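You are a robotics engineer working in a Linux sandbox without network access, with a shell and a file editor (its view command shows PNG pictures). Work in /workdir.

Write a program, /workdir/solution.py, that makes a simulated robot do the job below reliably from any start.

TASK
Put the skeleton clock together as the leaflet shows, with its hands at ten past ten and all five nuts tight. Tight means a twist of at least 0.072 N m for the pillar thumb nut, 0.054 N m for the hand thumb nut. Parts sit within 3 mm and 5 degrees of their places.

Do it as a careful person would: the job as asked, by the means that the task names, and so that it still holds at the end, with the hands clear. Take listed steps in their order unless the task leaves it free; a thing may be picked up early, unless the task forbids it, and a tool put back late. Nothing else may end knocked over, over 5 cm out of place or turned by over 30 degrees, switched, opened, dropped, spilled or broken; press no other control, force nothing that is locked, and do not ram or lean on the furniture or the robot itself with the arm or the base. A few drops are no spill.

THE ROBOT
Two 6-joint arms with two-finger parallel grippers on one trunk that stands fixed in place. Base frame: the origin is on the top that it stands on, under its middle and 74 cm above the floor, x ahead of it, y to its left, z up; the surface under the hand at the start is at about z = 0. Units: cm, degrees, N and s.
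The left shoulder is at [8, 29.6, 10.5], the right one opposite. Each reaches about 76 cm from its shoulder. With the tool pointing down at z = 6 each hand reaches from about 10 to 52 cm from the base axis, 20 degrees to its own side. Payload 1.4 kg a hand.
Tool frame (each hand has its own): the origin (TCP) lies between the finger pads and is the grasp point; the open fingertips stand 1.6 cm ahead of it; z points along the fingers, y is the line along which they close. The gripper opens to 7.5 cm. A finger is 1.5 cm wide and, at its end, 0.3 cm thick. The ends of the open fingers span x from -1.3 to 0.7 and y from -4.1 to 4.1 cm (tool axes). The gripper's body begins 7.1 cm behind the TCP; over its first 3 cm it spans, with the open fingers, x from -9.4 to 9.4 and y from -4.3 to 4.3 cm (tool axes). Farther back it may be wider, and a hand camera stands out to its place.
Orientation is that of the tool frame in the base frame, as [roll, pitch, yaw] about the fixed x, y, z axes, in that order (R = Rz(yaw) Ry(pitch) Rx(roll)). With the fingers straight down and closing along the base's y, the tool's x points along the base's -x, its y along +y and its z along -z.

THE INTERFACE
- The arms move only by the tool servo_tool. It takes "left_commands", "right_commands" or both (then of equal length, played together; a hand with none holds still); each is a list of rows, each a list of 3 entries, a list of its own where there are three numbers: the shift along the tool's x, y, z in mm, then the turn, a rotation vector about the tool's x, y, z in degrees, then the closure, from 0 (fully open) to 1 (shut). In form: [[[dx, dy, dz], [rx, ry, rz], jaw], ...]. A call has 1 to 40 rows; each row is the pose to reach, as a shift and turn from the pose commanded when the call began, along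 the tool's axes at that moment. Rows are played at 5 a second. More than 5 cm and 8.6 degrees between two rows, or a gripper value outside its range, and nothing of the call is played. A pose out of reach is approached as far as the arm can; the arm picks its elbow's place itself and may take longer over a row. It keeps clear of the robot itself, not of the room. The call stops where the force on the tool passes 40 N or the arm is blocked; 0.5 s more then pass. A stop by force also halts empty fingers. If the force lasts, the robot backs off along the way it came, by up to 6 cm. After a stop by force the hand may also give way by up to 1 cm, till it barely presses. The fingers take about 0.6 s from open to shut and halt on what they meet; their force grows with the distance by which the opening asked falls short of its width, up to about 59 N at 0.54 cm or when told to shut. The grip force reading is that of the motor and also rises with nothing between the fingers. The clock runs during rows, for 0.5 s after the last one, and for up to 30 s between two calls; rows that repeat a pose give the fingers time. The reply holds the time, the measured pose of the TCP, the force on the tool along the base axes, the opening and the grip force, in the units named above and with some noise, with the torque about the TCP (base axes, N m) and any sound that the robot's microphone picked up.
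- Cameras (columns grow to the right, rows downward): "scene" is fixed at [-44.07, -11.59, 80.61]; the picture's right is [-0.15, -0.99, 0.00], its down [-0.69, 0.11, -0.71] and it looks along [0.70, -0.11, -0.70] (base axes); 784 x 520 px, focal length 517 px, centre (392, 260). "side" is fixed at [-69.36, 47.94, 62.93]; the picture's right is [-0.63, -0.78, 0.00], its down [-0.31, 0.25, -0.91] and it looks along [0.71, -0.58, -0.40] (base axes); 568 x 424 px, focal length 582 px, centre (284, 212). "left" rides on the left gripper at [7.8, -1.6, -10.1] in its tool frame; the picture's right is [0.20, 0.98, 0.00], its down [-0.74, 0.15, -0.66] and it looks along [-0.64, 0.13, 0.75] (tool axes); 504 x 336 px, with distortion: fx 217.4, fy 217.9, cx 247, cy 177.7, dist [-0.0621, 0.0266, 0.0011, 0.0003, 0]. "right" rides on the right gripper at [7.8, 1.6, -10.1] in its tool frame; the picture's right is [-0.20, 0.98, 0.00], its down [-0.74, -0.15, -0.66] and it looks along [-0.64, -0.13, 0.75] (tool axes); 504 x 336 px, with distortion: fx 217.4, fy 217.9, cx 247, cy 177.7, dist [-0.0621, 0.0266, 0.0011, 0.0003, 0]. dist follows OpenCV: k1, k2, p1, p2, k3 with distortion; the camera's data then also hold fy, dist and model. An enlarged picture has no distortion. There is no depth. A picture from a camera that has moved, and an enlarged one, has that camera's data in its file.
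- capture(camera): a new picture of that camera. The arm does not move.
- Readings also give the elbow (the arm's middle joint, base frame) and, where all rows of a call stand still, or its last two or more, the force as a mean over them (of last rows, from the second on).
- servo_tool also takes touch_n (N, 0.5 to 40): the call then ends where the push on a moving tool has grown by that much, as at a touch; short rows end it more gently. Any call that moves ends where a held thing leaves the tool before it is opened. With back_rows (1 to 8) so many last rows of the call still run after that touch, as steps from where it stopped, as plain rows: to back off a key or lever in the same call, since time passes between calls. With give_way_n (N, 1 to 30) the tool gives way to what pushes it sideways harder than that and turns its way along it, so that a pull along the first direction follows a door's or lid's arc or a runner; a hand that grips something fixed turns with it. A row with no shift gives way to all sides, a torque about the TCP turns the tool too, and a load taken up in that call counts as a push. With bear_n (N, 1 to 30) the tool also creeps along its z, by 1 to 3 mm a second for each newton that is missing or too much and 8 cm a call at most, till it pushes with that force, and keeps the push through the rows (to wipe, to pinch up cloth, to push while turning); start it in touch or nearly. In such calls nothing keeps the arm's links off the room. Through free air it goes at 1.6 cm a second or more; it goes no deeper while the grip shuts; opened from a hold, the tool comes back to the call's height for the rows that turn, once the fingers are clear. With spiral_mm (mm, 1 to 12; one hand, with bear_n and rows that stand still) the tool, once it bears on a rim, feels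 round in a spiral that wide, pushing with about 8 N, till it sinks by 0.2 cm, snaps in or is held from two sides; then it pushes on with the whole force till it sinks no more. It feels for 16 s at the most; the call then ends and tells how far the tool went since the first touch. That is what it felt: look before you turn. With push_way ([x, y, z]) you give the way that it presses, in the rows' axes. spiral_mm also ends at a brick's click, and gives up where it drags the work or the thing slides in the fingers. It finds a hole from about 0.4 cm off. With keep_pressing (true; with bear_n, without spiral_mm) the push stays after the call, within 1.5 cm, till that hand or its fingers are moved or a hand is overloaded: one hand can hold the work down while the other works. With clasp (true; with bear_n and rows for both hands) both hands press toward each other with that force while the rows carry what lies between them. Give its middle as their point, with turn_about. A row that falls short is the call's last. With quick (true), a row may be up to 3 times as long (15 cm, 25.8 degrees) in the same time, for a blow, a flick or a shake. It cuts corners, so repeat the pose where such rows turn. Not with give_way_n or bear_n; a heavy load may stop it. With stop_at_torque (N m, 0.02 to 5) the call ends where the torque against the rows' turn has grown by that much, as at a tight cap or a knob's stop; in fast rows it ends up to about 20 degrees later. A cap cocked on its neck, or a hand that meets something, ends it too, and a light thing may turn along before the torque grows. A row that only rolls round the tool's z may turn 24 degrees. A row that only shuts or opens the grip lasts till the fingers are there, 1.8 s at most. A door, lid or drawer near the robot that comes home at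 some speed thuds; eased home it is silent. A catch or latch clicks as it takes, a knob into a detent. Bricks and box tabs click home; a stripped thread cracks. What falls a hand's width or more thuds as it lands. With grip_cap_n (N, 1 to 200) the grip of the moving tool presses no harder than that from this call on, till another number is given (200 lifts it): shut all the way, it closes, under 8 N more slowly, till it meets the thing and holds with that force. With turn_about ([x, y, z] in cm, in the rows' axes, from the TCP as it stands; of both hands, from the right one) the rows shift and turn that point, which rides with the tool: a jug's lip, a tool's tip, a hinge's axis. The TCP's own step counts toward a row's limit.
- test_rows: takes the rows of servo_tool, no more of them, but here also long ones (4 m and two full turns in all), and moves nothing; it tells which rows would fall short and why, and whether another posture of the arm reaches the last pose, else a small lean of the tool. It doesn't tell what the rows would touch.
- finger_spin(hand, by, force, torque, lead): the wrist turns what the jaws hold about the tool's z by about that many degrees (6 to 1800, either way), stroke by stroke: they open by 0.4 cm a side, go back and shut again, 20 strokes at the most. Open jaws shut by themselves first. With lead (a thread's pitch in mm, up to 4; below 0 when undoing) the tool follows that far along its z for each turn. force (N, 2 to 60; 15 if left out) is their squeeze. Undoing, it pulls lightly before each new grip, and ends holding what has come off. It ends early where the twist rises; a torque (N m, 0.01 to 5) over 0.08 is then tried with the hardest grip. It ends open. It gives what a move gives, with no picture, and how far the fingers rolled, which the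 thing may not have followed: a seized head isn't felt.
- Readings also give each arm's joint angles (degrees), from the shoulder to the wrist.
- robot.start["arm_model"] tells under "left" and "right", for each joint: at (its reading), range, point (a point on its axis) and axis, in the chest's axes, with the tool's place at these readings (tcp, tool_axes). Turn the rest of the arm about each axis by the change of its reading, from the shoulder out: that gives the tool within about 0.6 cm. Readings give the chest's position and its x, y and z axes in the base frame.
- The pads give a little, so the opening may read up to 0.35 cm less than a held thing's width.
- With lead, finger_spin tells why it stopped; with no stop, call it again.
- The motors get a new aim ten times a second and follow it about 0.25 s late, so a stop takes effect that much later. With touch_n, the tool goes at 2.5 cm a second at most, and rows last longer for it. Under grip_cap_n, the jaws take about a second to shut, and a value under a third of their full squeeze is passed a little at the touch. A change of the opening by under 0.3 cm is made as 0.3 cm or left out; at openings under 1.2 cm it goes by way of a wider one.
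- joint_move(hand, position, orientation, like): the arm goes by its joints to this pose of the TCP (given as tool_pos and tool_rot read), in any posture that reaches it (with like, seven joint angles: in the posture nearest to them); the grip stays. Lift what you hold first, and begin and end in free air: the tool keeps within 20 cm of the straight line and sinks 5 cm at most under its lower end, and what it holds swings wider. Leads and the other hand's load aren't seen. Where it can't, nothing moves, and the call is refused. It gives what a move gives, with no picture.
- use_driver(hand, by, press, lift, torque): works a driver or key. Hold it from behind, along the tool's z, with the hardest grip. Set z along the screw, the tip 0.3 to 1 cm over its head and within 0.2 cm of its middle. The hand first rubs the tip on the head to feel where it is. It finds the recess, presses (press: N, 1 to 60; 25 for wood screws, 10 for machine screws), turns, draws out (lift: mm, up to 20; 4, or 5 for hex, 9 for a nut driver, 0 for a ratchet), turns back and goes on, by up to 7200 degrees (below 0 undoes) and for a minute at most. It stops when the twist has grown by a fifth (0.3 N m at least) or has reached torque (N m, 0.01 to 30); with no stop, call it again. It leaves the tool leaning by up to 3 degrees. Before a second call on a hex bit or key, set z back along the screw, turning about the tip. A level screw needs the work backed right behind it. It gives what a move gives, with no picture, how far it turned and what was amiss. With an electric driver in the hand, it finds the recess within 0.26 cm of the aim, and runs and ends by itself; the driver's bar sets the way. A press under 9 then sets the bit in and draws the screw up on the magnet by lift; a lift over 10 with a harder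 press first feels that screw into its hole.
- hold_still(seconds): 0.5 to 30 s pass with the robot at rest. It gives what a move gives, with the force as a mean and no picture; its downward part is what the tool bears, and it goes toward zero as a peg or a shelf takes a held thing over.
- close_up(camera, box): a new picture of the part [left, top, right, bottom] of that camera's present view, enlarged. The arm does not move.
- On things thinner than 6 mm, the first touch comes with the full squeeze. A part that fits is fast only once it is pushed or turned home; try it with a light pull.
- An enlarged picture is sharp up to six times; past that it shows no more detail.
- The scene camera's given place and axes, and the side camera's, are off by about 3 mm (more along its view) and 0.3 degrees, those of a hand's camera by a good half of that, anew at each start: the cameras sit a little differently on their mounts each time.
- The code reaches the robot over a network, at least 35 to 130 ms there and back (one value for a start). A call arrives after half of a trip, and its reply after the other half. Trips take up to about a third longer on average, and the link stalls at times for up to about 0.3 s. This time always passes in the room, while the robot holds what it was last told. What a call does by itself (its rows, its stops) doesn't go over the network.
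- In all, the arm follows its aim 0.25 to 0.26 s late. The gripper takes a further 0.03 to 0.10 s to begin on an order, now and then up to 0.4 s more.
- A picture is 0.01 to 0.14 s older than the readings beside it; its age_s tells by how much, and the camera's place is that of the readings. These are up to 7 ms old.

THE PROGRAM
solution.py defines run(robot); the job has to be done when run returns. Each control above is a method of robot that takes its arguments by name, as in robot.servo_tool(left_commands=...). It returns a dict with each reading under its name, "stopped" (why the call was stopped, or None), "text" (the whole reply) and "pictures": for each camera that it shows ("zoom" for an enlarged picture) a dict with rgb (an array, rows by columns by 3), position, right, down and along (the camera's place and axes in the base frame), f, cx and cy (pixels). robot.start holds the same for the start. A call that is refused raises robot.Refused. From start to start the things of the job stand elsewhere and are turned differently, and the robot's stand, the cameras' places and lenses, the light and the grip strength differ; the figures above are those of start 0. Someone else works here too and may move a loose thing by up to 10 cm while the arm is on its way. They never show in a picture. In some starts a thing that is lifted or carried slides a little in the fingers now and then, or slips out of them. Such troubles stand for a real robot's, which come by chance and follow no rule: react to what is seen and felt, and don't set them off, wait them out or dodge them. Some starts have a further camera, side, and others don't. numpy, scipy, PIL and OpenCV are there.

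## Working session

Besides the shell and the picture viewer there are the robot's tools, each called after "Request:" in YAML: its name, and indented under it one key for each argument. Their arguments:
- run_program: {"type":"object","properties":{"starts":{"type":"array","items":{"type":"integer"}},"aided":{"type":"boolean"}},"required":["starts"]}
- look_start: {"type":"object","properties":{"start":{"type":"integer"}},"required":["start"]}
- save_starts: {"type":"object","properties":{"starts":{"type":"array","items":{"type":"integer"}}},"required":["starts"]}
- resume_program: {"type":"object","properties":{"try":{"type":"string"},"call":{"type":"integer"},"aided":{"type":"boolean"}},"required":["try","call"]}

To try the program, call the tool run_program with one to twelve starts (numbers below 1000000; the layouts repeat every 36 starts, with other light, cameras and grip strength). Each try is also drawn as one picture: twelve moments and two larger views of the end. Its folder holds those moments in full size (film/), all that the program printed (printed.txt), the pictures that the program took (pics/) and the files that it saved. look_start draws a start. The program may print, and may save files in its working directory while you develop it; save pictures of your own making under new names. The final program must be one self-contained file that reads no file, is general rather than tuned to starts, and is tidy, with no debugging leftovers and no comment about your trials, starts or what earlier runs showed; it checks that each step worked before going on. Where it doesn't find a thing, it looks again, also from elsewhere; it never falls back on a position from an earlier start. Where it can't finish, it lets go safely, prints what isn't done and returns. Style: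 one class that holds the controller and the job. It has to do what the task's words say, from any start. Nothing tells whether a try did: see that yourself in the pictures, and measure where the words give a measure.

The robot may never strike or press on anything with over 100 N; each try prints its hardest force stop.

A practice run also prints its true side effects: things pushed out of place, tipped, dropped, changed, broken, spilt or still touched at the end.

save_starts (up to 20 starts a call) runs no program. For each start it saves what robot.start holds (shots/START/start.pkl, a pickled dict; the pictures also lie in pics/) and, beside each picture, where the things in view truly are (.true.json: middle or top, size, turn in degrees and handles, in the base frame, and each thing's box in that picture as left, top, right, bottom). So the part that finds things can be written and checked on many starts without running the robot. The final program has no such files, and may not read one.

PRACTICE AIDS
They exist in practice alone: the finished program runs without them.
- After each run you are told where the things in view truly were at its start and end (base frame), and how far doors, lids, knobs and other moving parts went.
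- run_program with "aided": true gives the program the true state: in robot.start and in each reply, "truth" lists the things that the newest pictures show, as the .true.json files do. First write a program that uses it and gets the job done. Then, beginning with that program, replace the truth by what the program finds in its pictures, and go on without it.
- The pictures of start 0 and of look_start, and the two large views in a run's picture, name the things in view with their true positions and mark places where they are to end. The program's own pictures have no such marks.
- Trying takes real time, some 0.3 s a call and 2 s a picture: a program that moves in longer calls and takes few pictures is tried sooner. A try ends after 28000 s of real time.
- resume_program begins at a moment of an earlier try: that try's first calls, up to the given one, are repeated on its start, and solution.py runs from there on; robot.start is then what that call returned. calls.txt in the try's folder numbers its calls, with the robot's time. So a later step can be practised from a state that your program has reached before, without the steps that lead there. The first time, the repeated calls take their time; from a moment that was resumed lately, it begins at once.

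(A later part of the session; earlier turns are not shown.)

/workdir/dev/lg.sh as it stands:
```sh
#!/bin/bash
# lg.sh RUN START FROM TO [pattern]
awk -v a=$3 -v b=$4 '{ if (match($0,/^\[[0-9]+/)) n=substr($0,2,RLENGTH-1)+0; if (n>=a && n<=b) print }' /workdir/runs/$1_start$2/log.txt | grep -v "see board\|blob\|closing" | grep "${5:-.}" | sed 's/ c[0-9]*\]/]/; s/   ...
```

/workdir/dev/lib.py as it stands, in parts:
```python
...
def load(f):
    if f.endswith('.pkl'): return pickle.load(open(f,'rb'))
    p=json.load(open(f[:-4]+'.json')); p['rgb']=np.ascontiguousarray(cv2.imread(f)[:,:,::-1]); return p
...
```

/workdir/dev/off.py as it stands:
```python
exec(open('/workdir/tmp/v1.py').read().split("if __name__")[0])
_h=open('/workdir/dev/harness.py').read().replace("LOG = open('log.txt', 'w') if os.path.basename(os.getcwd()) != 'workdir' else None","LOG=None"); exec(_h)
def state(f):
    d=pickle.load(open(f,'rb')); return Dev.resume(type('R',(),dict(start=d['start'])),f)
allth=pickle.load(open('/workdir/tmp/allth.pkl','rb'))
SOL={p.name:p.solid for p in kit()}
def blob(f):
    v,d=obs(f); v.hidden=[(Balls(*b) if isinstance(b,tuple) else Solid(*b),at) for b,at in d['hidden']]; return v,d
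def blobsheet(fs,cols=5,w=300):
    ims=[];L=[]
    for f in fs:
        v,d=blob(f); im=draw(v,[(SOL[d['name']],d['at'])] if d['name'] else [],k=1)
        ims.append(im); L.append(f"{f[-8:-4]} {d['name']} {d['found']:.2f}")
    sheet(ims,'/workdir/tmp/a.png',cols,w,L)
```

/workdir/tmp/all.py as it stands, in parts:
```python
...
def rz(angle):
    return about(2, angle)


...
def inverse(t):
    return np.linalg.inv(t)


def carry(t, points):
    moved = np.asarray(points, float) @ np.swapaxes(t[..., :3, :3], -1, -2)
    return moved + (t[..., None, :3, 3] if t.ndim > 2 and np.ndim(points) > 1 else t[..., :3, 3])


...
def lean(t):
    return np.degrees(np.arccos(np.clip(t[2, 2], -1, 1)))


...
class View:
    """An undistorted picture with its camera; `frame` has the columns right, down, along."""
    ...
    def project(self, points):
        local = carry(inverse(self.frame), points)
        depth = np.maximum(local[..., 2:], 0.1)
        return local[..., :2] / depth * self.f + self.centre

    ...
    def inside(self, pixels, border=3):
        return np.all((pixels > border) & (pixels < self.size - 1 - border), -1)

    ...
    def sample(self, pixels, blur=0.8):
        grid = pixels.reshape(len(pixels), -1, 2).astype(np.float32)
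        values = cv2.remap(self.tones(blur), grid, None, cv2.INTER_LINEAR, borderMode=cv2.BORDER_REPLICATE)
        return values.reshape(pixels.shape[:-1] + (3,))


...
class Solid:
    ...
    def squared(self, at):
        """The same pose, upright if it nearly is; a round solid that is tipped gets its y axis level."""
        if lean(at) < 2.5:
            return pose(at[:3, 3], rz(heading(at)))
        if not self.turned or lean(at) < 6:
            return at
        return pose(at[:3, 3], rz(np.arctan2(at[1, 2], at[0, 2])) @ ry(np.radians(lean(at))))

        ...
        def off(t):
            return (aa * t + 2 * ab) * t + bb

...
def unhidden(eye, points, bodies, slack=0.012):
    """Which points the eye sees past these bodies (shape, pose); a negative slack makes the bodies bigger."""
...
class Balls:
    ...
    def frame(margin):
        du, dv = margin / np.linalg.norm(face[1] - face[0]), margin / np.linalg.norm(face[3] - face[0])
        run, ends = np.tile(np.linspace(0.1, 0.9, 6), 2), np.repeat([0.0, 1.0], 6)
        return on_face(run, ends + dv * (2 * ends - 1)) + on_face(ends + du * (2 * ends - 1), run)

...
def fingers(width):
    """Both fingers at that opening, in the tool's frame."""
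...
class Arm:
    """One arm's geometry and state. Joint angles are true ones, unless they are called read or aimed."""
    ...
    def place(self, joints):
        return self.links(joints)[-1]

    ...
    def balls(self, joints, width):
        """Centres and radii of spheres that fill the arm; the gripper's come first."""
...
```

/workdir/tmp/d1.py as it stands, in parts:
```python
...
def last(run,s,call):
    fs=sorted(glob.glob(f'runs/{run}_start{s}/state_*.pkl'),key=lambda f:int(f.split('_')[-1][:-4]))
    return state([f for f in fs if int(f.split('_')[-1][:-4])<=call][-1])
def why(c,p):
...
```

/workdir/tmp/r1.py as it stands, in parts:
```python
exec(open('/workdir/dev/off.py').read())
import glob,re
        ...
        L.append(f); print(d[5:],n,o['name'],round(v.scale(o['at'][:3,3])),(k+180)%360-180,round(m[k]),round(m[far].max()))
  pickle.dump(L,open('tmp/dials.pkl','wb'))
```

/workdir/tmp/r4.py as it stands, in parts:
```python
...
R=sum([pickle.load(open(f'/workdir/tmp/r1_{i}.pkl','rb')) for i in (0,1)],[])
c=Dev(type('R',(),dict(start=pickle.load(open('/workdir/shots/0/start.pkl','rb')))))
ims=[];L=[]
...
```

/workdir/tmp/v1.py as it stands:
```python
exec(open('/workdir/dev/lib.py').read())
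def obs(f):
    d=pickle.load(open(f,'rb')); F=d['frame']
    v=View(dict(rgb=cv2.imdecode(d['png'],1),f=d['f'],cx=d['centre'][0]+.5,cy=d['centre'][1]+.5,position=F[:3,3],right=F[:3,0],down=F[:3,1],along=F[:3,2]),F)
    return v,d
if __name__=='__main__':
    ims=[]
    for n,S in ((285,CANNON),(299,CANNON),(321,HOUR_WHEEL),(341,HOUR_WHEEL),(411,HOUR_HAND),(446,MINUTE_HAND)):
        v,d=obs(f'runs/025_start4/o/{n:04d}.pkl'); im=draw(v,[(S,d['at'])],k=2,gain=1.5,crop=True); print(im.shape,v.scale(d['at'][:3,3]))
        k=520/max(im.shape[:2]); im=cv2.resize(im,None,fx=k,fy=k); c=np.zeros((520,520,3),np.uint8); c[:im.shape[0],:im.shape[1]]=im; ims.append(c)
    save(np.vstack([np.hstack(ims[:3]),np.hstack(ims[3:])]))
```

View /workdir/tmp/a.png

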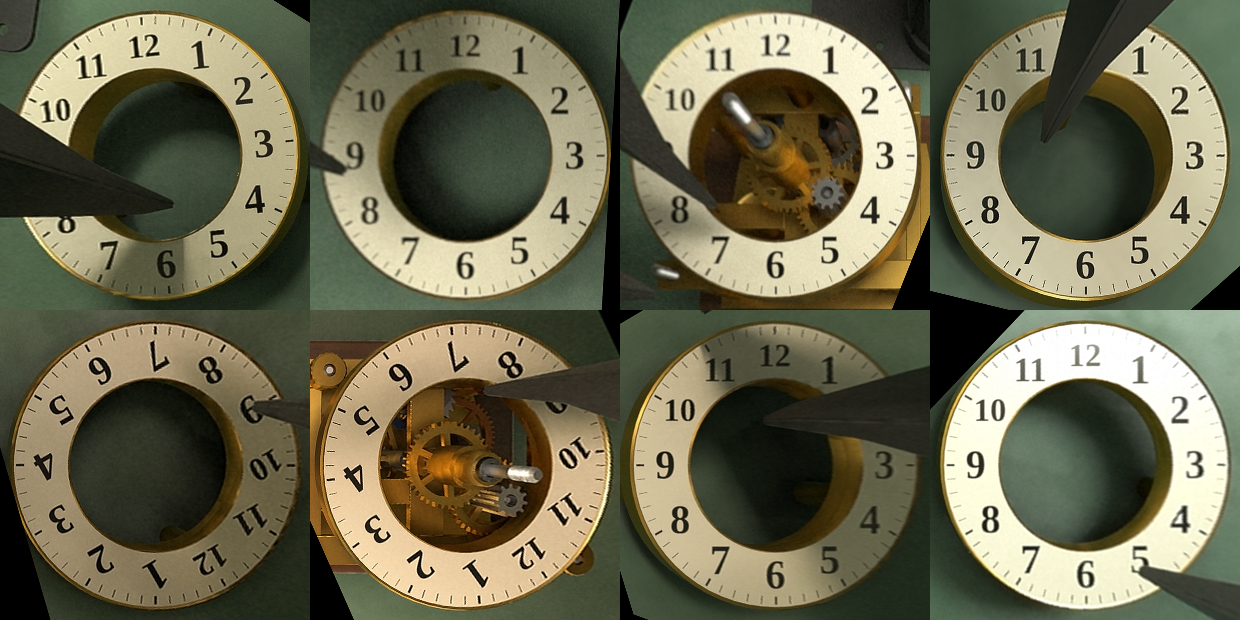

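```bash
cd /workdir; cat > tmp/r2.py <<'EOF'
exec(open('/workdir/dev/off.py').read())
RING=np.array([rz(a) @ (r, 0, 2.5) for r in np.linspace(3.75, 5.1, 16) for a in np.radians(np.arange(360))])
def numerals(font=cv2.FONT_HERSHEY_COMPLEX,R=4.42,sx=.72,sy=1.0,th=2,blur=1.6):
    face=np.zeros((240,240),np.uint8)
    for hour in range(1,13):
        (w,h),_=cv2.getTextSize(str(hour),font,1.0,th); g=np.zeros((40,60),np.uint8)
        cv2.putText(g,str(hour),(30-w//2,30),font,1.0,255,th)
        x,y=119.5+20*R*np.sin(hour*np.pi/6),119.5-20*R*np.cos(hour*np.pi/6)
        face|=cv2.warpAffine(g,np.array([[sx,0,x-29.5*sx],[0,sy,y-20*sy]]),(240,240))
    return cv2.remap(cv2.GaussianBlur(face.astype(np.float32),(0,0),blur),(RING[None,:,:2]*[20,-20]+119.5).astype(np.float32),None,cv2.INTER_LINEAR).reshape(16,360),face
def ink_of(view,at):
    points=carry(at,RING); px=view.project(points)
    seen=(view.inside(px)&unhidden(view.frame[:3,3],points,view.hidden,-.2)).reshape(16,360)
    tones=np.tile(view.sample(px[None])[0,:,0].reshape(16,360),3)
    ink=cv2.morphologyEx(tones,cv2.MORPH_BLACKHAT,np.ones((7,7)))
    ink/=cv2.blur(cv2.dilate(ink.max(0)[None],np.ones((1,31))),(15,1))+.1
    ink=ink[:,360:720]
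    return (ink-ink[seen].mean())*seen
def match(ink,drawn): 
    d=drawn-drawn.mean(1,keepdims=True)
    return np.fft.irfft(np.fft.rfft(ink)*np.conj(np.fft.rfft(d))).sum(0)/np.linalg.norm(ink)/np.linalg.norm(d)
L=pickle.load(open('tmp/dials.pkl','rb')); I=[]
for f in L:
    v,o=obs(f); i=np.argmin([np.linalg.norm(Arm(n,pickle.load(open('shots/0/start.pkl','rb'))).place(j)[:3,3]-v.frame[:3,3]) for n,j in zip(('left','right'),o['joints'])])
    st=pickle.load(open('shots/0/start.pkl','rb')); a=Arm(('left','right')[i],st); v.hidden=[(fingers(o['widths'][i]),v.frame@inverse(a.mount))]
    I.append(ink_of(v,o['at']))
    for k in (4,):
        w=View(dict(rgb=cv2.resize(cv2.resize(v.rgb,None,fx=1/k,fy=1/k,interpolation=cv2.INTER_AREA),v.rgb.shape[1::-1],interpolation=cv2.INTER_CUBIC),f=v.f,cx=v.centre[0]+.5,cy=v.centre[1]+.5,position=v.frame[:3,3],right=v.frame[:3,0],down=v.frame[:3,1],along=v.frame[:3,2])); w.hidden=v.hidden; I.append(ink_of(w,o['at']))
def ev(show=False,**k):
    d=numerals(**k)[0]; out=[]
    for ink in I:
        m=match(ink,d); j=m.argmax(); far=np.abs((np.arange(360)-j+180)%360-180)>12; out.append(((j+180)%360-180,m[j],m[j]-m[far].max()))
    out=np.array(out)
    if show: print(out[::2,0].astype(int),out[1::2,0].astype(int),out[::2,1:].T,out[1::2,2])
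    return out[::2,1:].mean(0),out[::2,2].min(),out[1::2,2].mean()
for k in [{},dict(font=cv2.FONT_HERSHEY_SIMPLEX),dict(font=cv2.FONT_HERSHEY_TRIPLEX),dict(R=4.35),dict(R=4.5),dict(sx=.65),dict(sx=.8),dict(sx=.88),dict(sy=.9),dict(sy=1.1),dict(th=1),dict(blur=1.),dict(blur=2.4)]: print(k,ev(**k))
ev(True)
EOF
python3 tmp/r2.py
```

```text
{} (array([0.67, 0.31]), np.float64(0.24128758907318115), np.float64(0.28656555546654594))
{'font': 0} (array([0.65, 0.33]), np.float64(0.22651055455207825), np.float64(0.3004902031686571))
{'font': 4} (array([0.67, 0.31]), np.float64(0.2339075803756714), np.float64(0.286914023425844))
{'R': 4.35} (array([0.65, 0.3 ]), np.float64(0.18878993391990662), np.float64(0.2786537700229221))
{'R': 4.5} (array([0.56, 0.21]), np.float64(0.11573347449302673), np.float64(0.2047189712524414))
{'sx': 0.65} (array([0.67, 0.3 ]), np.float64(0.2219776213169098), np.float64(0.27808254824744333))
{'sx': 0.8} (array([0.64, 0.3 ]), np.float64(0.2159034013748169), np.float64(0.27097195718023515))
{'sx': 0.88} (array([0.6 , 0.26]), np.float64(0.17503762245178223), np.float64(0.2399644845061832))
{'sy': 0.9} (array([0.69, 0.32]), np.float64(0.24173006415367126), np.float64(0.2874986939960056))
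{'sy': 1.1} (array([0.62, 0.3 ]), np.float64(0.22626015543937683), np.float64(0.27393406364652845))
{'th': 1} (array([0.7 , 0.37]), np.float64(0.24312350153923035), np.float64(0.3332320604059431))
{'blur': 1.0} (array([0.67, 0.35]), np.float64(0.2661547362804413), np.float64(0.30573088526725767))
{'blur': 2.4} (array([0.63, 0.24]), np.float64(0.18429139256477356), np.float64(0.23577239645851983))
[   0    0    0    0    0    0    0    0    0    0    0    0    0    0   -6    0    0    0    0    0    0    0    0    0    6    6   -6    0    0    0    0    0    0 -150 -150 -144    0    0    0
    0    0    0    0    0    6] [   0    0    0    0    0    0    0    0    0    0    0    0    0    0   -6    0    0    0    0    0    0    0    0    0    6    6   -6    0    0    0    0    0    0 -150 -150 -144    0    0    0
    0    0    0    0    0    6] [[0.72 0.67 0.49 0.71 0.67 0.67 0.7  0.66 0.65 0.7  0.67 0.71 0.69 0.64 0.67 0.7  0.65 0.6  0.69 0.66 0.68 0.74 0.67 0.56 0.69 0.64 0.6  0.69 0.67 0.66 0.71 0.67 0.67 0.68 0.66 0.67 0.72 0.68 0.69
  0.71 0.64 0.61 0.68 0.63 0.65]
 [0.36 0.32 0.24 0.33 0.31 0.32 0.33 0.3  0.29 0.33 0.3  0.34 0.33 0.29 0.31 0.33 0.31 0.24 0.35 0.34 0.35 0.36 0.32 0.26 0.32 0.31 0.27 0.33 0.33 0.33 0.33 0.31 0.32 0.32 0.3  0.32 0.35 0.33 0.34
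  0.33 0.25 0.27 0.33 0.31 0.3 ]] [0.33 0.31 0.22 0.3  0.3  0.31 0.29 0.27 0.28 0.28 0.28 0.3  0.3  0.27 0.3  0.29 0.3  0.23 0.3  0.32 0.33 0.34 0.31 0.23 0.27 0.27 0.24 0.28 0.28 0.31 0.29 0.29 0.29 0.25 0.3  0.27 0.3  0.3  0.31
 0.3  0.24 0.23 0.31 0.3  0.28]
```

```bash
cd /workdir; cat > tmp/k5.py <<'EOF'
exec(open('/workdir/tmp/d1.py').read().split("if __name__")[0])
c=last('040',13,260)
for n in (257,292,299,306,319,331):
    d=pickle.load(open(f'runs/040_start13/o/{n:04d}.pkl','rb')); l,r=c.arms
    (a,ra),(b,rb)=l.balls(d['joints'][0],3),r.balls(d['joints'][1],3)
    g=cdist(a,b)-ra[:,None]-rb; i,j=np.unravel_index(g.argmin(),g.shape); print(n,np.degrees(d['joints']).round(),g.min().round(1),i-len(a),j-len(b),a[i],b[j])
print(d['at'],lean(d['at']))
c=last('040',32,170); p=c.parts[1]; p.at=p.solid.squared(pickle.load(open('runs/040_start32/o/0325.pkl','rb'))['at']); why(c,p)
EOF
python3 tmp/k5.py; sed -n '/def rate(/,/return np/p' src/70_plan.py | head -3; W=200 dev/lg.sh 040 32 150 170 | cut -c1-200 | grep -v '!!'
```

```text
257 [[ 60. -23.   6. -15.   0.   0.]
 [ 80.  24.  -5. -50.   6.   9.]] 4.1 -2 -95 [ 5.47 28.14 20.04] [10.8  19.52 19.98]
292 [[-15. -36.   5. -15.  -1.  -0.]
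 [ 93.  34. -15. -44. -10.  98.]] 2.3 -1 -16 [ 5.6  30.29 14.61] [ 6.73 22.48 14.48]
299 [[-15. -37.   5. -15.  -1.  -0.]
 [ 89.  33. -14. -48. -28. -77.]] 2.8 -1 -77 [ 5.53 30.3  14.56] [ 7.83 21.89 15.37]
306 [[-15. -38.   5. -15.  -1.  -0.]
 [ 94.  33. -11. -51. -42. -81.]] 2.2 -1 -77 [ 5.46 30.33 14.51] [ 6.39 22.23 14.7 ]
319 [[-15. -39.   6. -15.  -1.  -1.]
 [ 83.  55. -60. -13.  -7. -62.]] -0.7 -80 -11 [16.73 23.58 36.04] [15.82 19.22 33.89]
331 [[ 15. -21.   4. -15.   0.  -0.]
 [ 97.  35. -12. -55. -51. -66.]] 0.7 -3 -13 [ 2.84 29.02 25.04] [ 0.5  20.45 24.11]
[[-0.55  0.51 -0.67 13.47]
 [-0.32 -0.86 -0.39 24.16]
 [-0.77  0.    0.63  0.19]
 [ 0.    0.    0.    1.  ]] 50.72739983723062
large wheel [ 12.76 -24.9    0.68] lean 50.31197142863112 dir [-0.65 -0.41  0.64] sunk -0.13657386649555436
left
   [ -3.   65.   75.   43.1   0.5  -2.9   0.2  -2.5  21.  -99.6  42.4   1.1 -94.9  44.  -26.7]
   [ -3.   65.   75.   43.    0.5  -2.9   0.3  -2.5  21.  -99.7  42.    1.7 -95.   44.1 -26.6]
   [ -3.2  65.   60.   50.4   0.9  -3.    0.3  -2.6  21.  -96.4  39.7  -2.5 -82.   29.7 -30.8]
   [ -3.2  65.   60.   50.4   1.   -3.    0.3  -2.6  21.  -96.4  39.2  -1.9 -82.1  29.7 -30.8]
   [ -3.2  65.   45.   53.9   1.1  -3.    0.4  -2.6  21.  -92.9  40.6 -11.  -67.3  16.1 -36.9]
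right
   [ -1.1 -44.  240.    8.1   1.   -1.    0.3  -0.6  21.  107.   -4.3  56.1 -16.8 -27.3 -42.4]
   [ -1.3 -44.  240.    8.2   0.9  -1.2   0.3  -0.8  21.  107.2  -4.7  56.8 -17.  -27.2 -42.5]
   [ -1.5 -35.  240.    7.3   1.   -1.3   0.3  -0.9  21.  115.  -11.8  59.2 -16.2 -29.3 -46.5]
   [ -1.5 -44.  225.    8.9   1.3  -1.3   0.4  -0.9  21.   96.1 -17.3  57.3 -17.2 -24.7 -39.2]
   [ -1.5 -44.  225.    9.    1.1  -1.4   0.4  -1.   21.   96.3 -17.7  58.  -17.4 -24.6 -39.4]
    def rate(self, arm, tools, rises, widths, skip=None):
        """A cost for coming down to each tool pose past these heights; without `skip`, by reach alone."""
        joints = arm.solve(np.stack([shifted(tools, UP * rise) for rise in rises]))
[151 t207] see held [0.63 1. ] [-0.01 -0. 0. -0.01 0.09 0.01]
[151 t207] off [ 0.08 0.01 -0.05 0.12 0.19 0.34] [-0.8, 1.0, 2.6]
[155 t210] see seated [0.6 0.58] [ 0.02 -0. -0.07 0.09 -0.06 0. ]
[155 t210] RESULT barrel [ 0.02 -0.01 -0.07 0.08 -0.08 -0. ]
[155 t210] KEEP 155
[155 t210] plan large wheel left False [51. -3. 0.] 44.0 [-74.18 47.55 -28.29 -43.8 -38.45 -53.83] [-37. 38.13 -7.72 -74.24 3.3 4.25]
[165 t233] TROUBLE the arm was stopped on its way
[169 t238] plan large wheel left False [15. 0. 0.] 48.0 [-74.86 37.88 -8.02 -67.64 -33.16 -35.12] [-76.19 -18.66 61.65 -90.36 10.45 10.19]
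```

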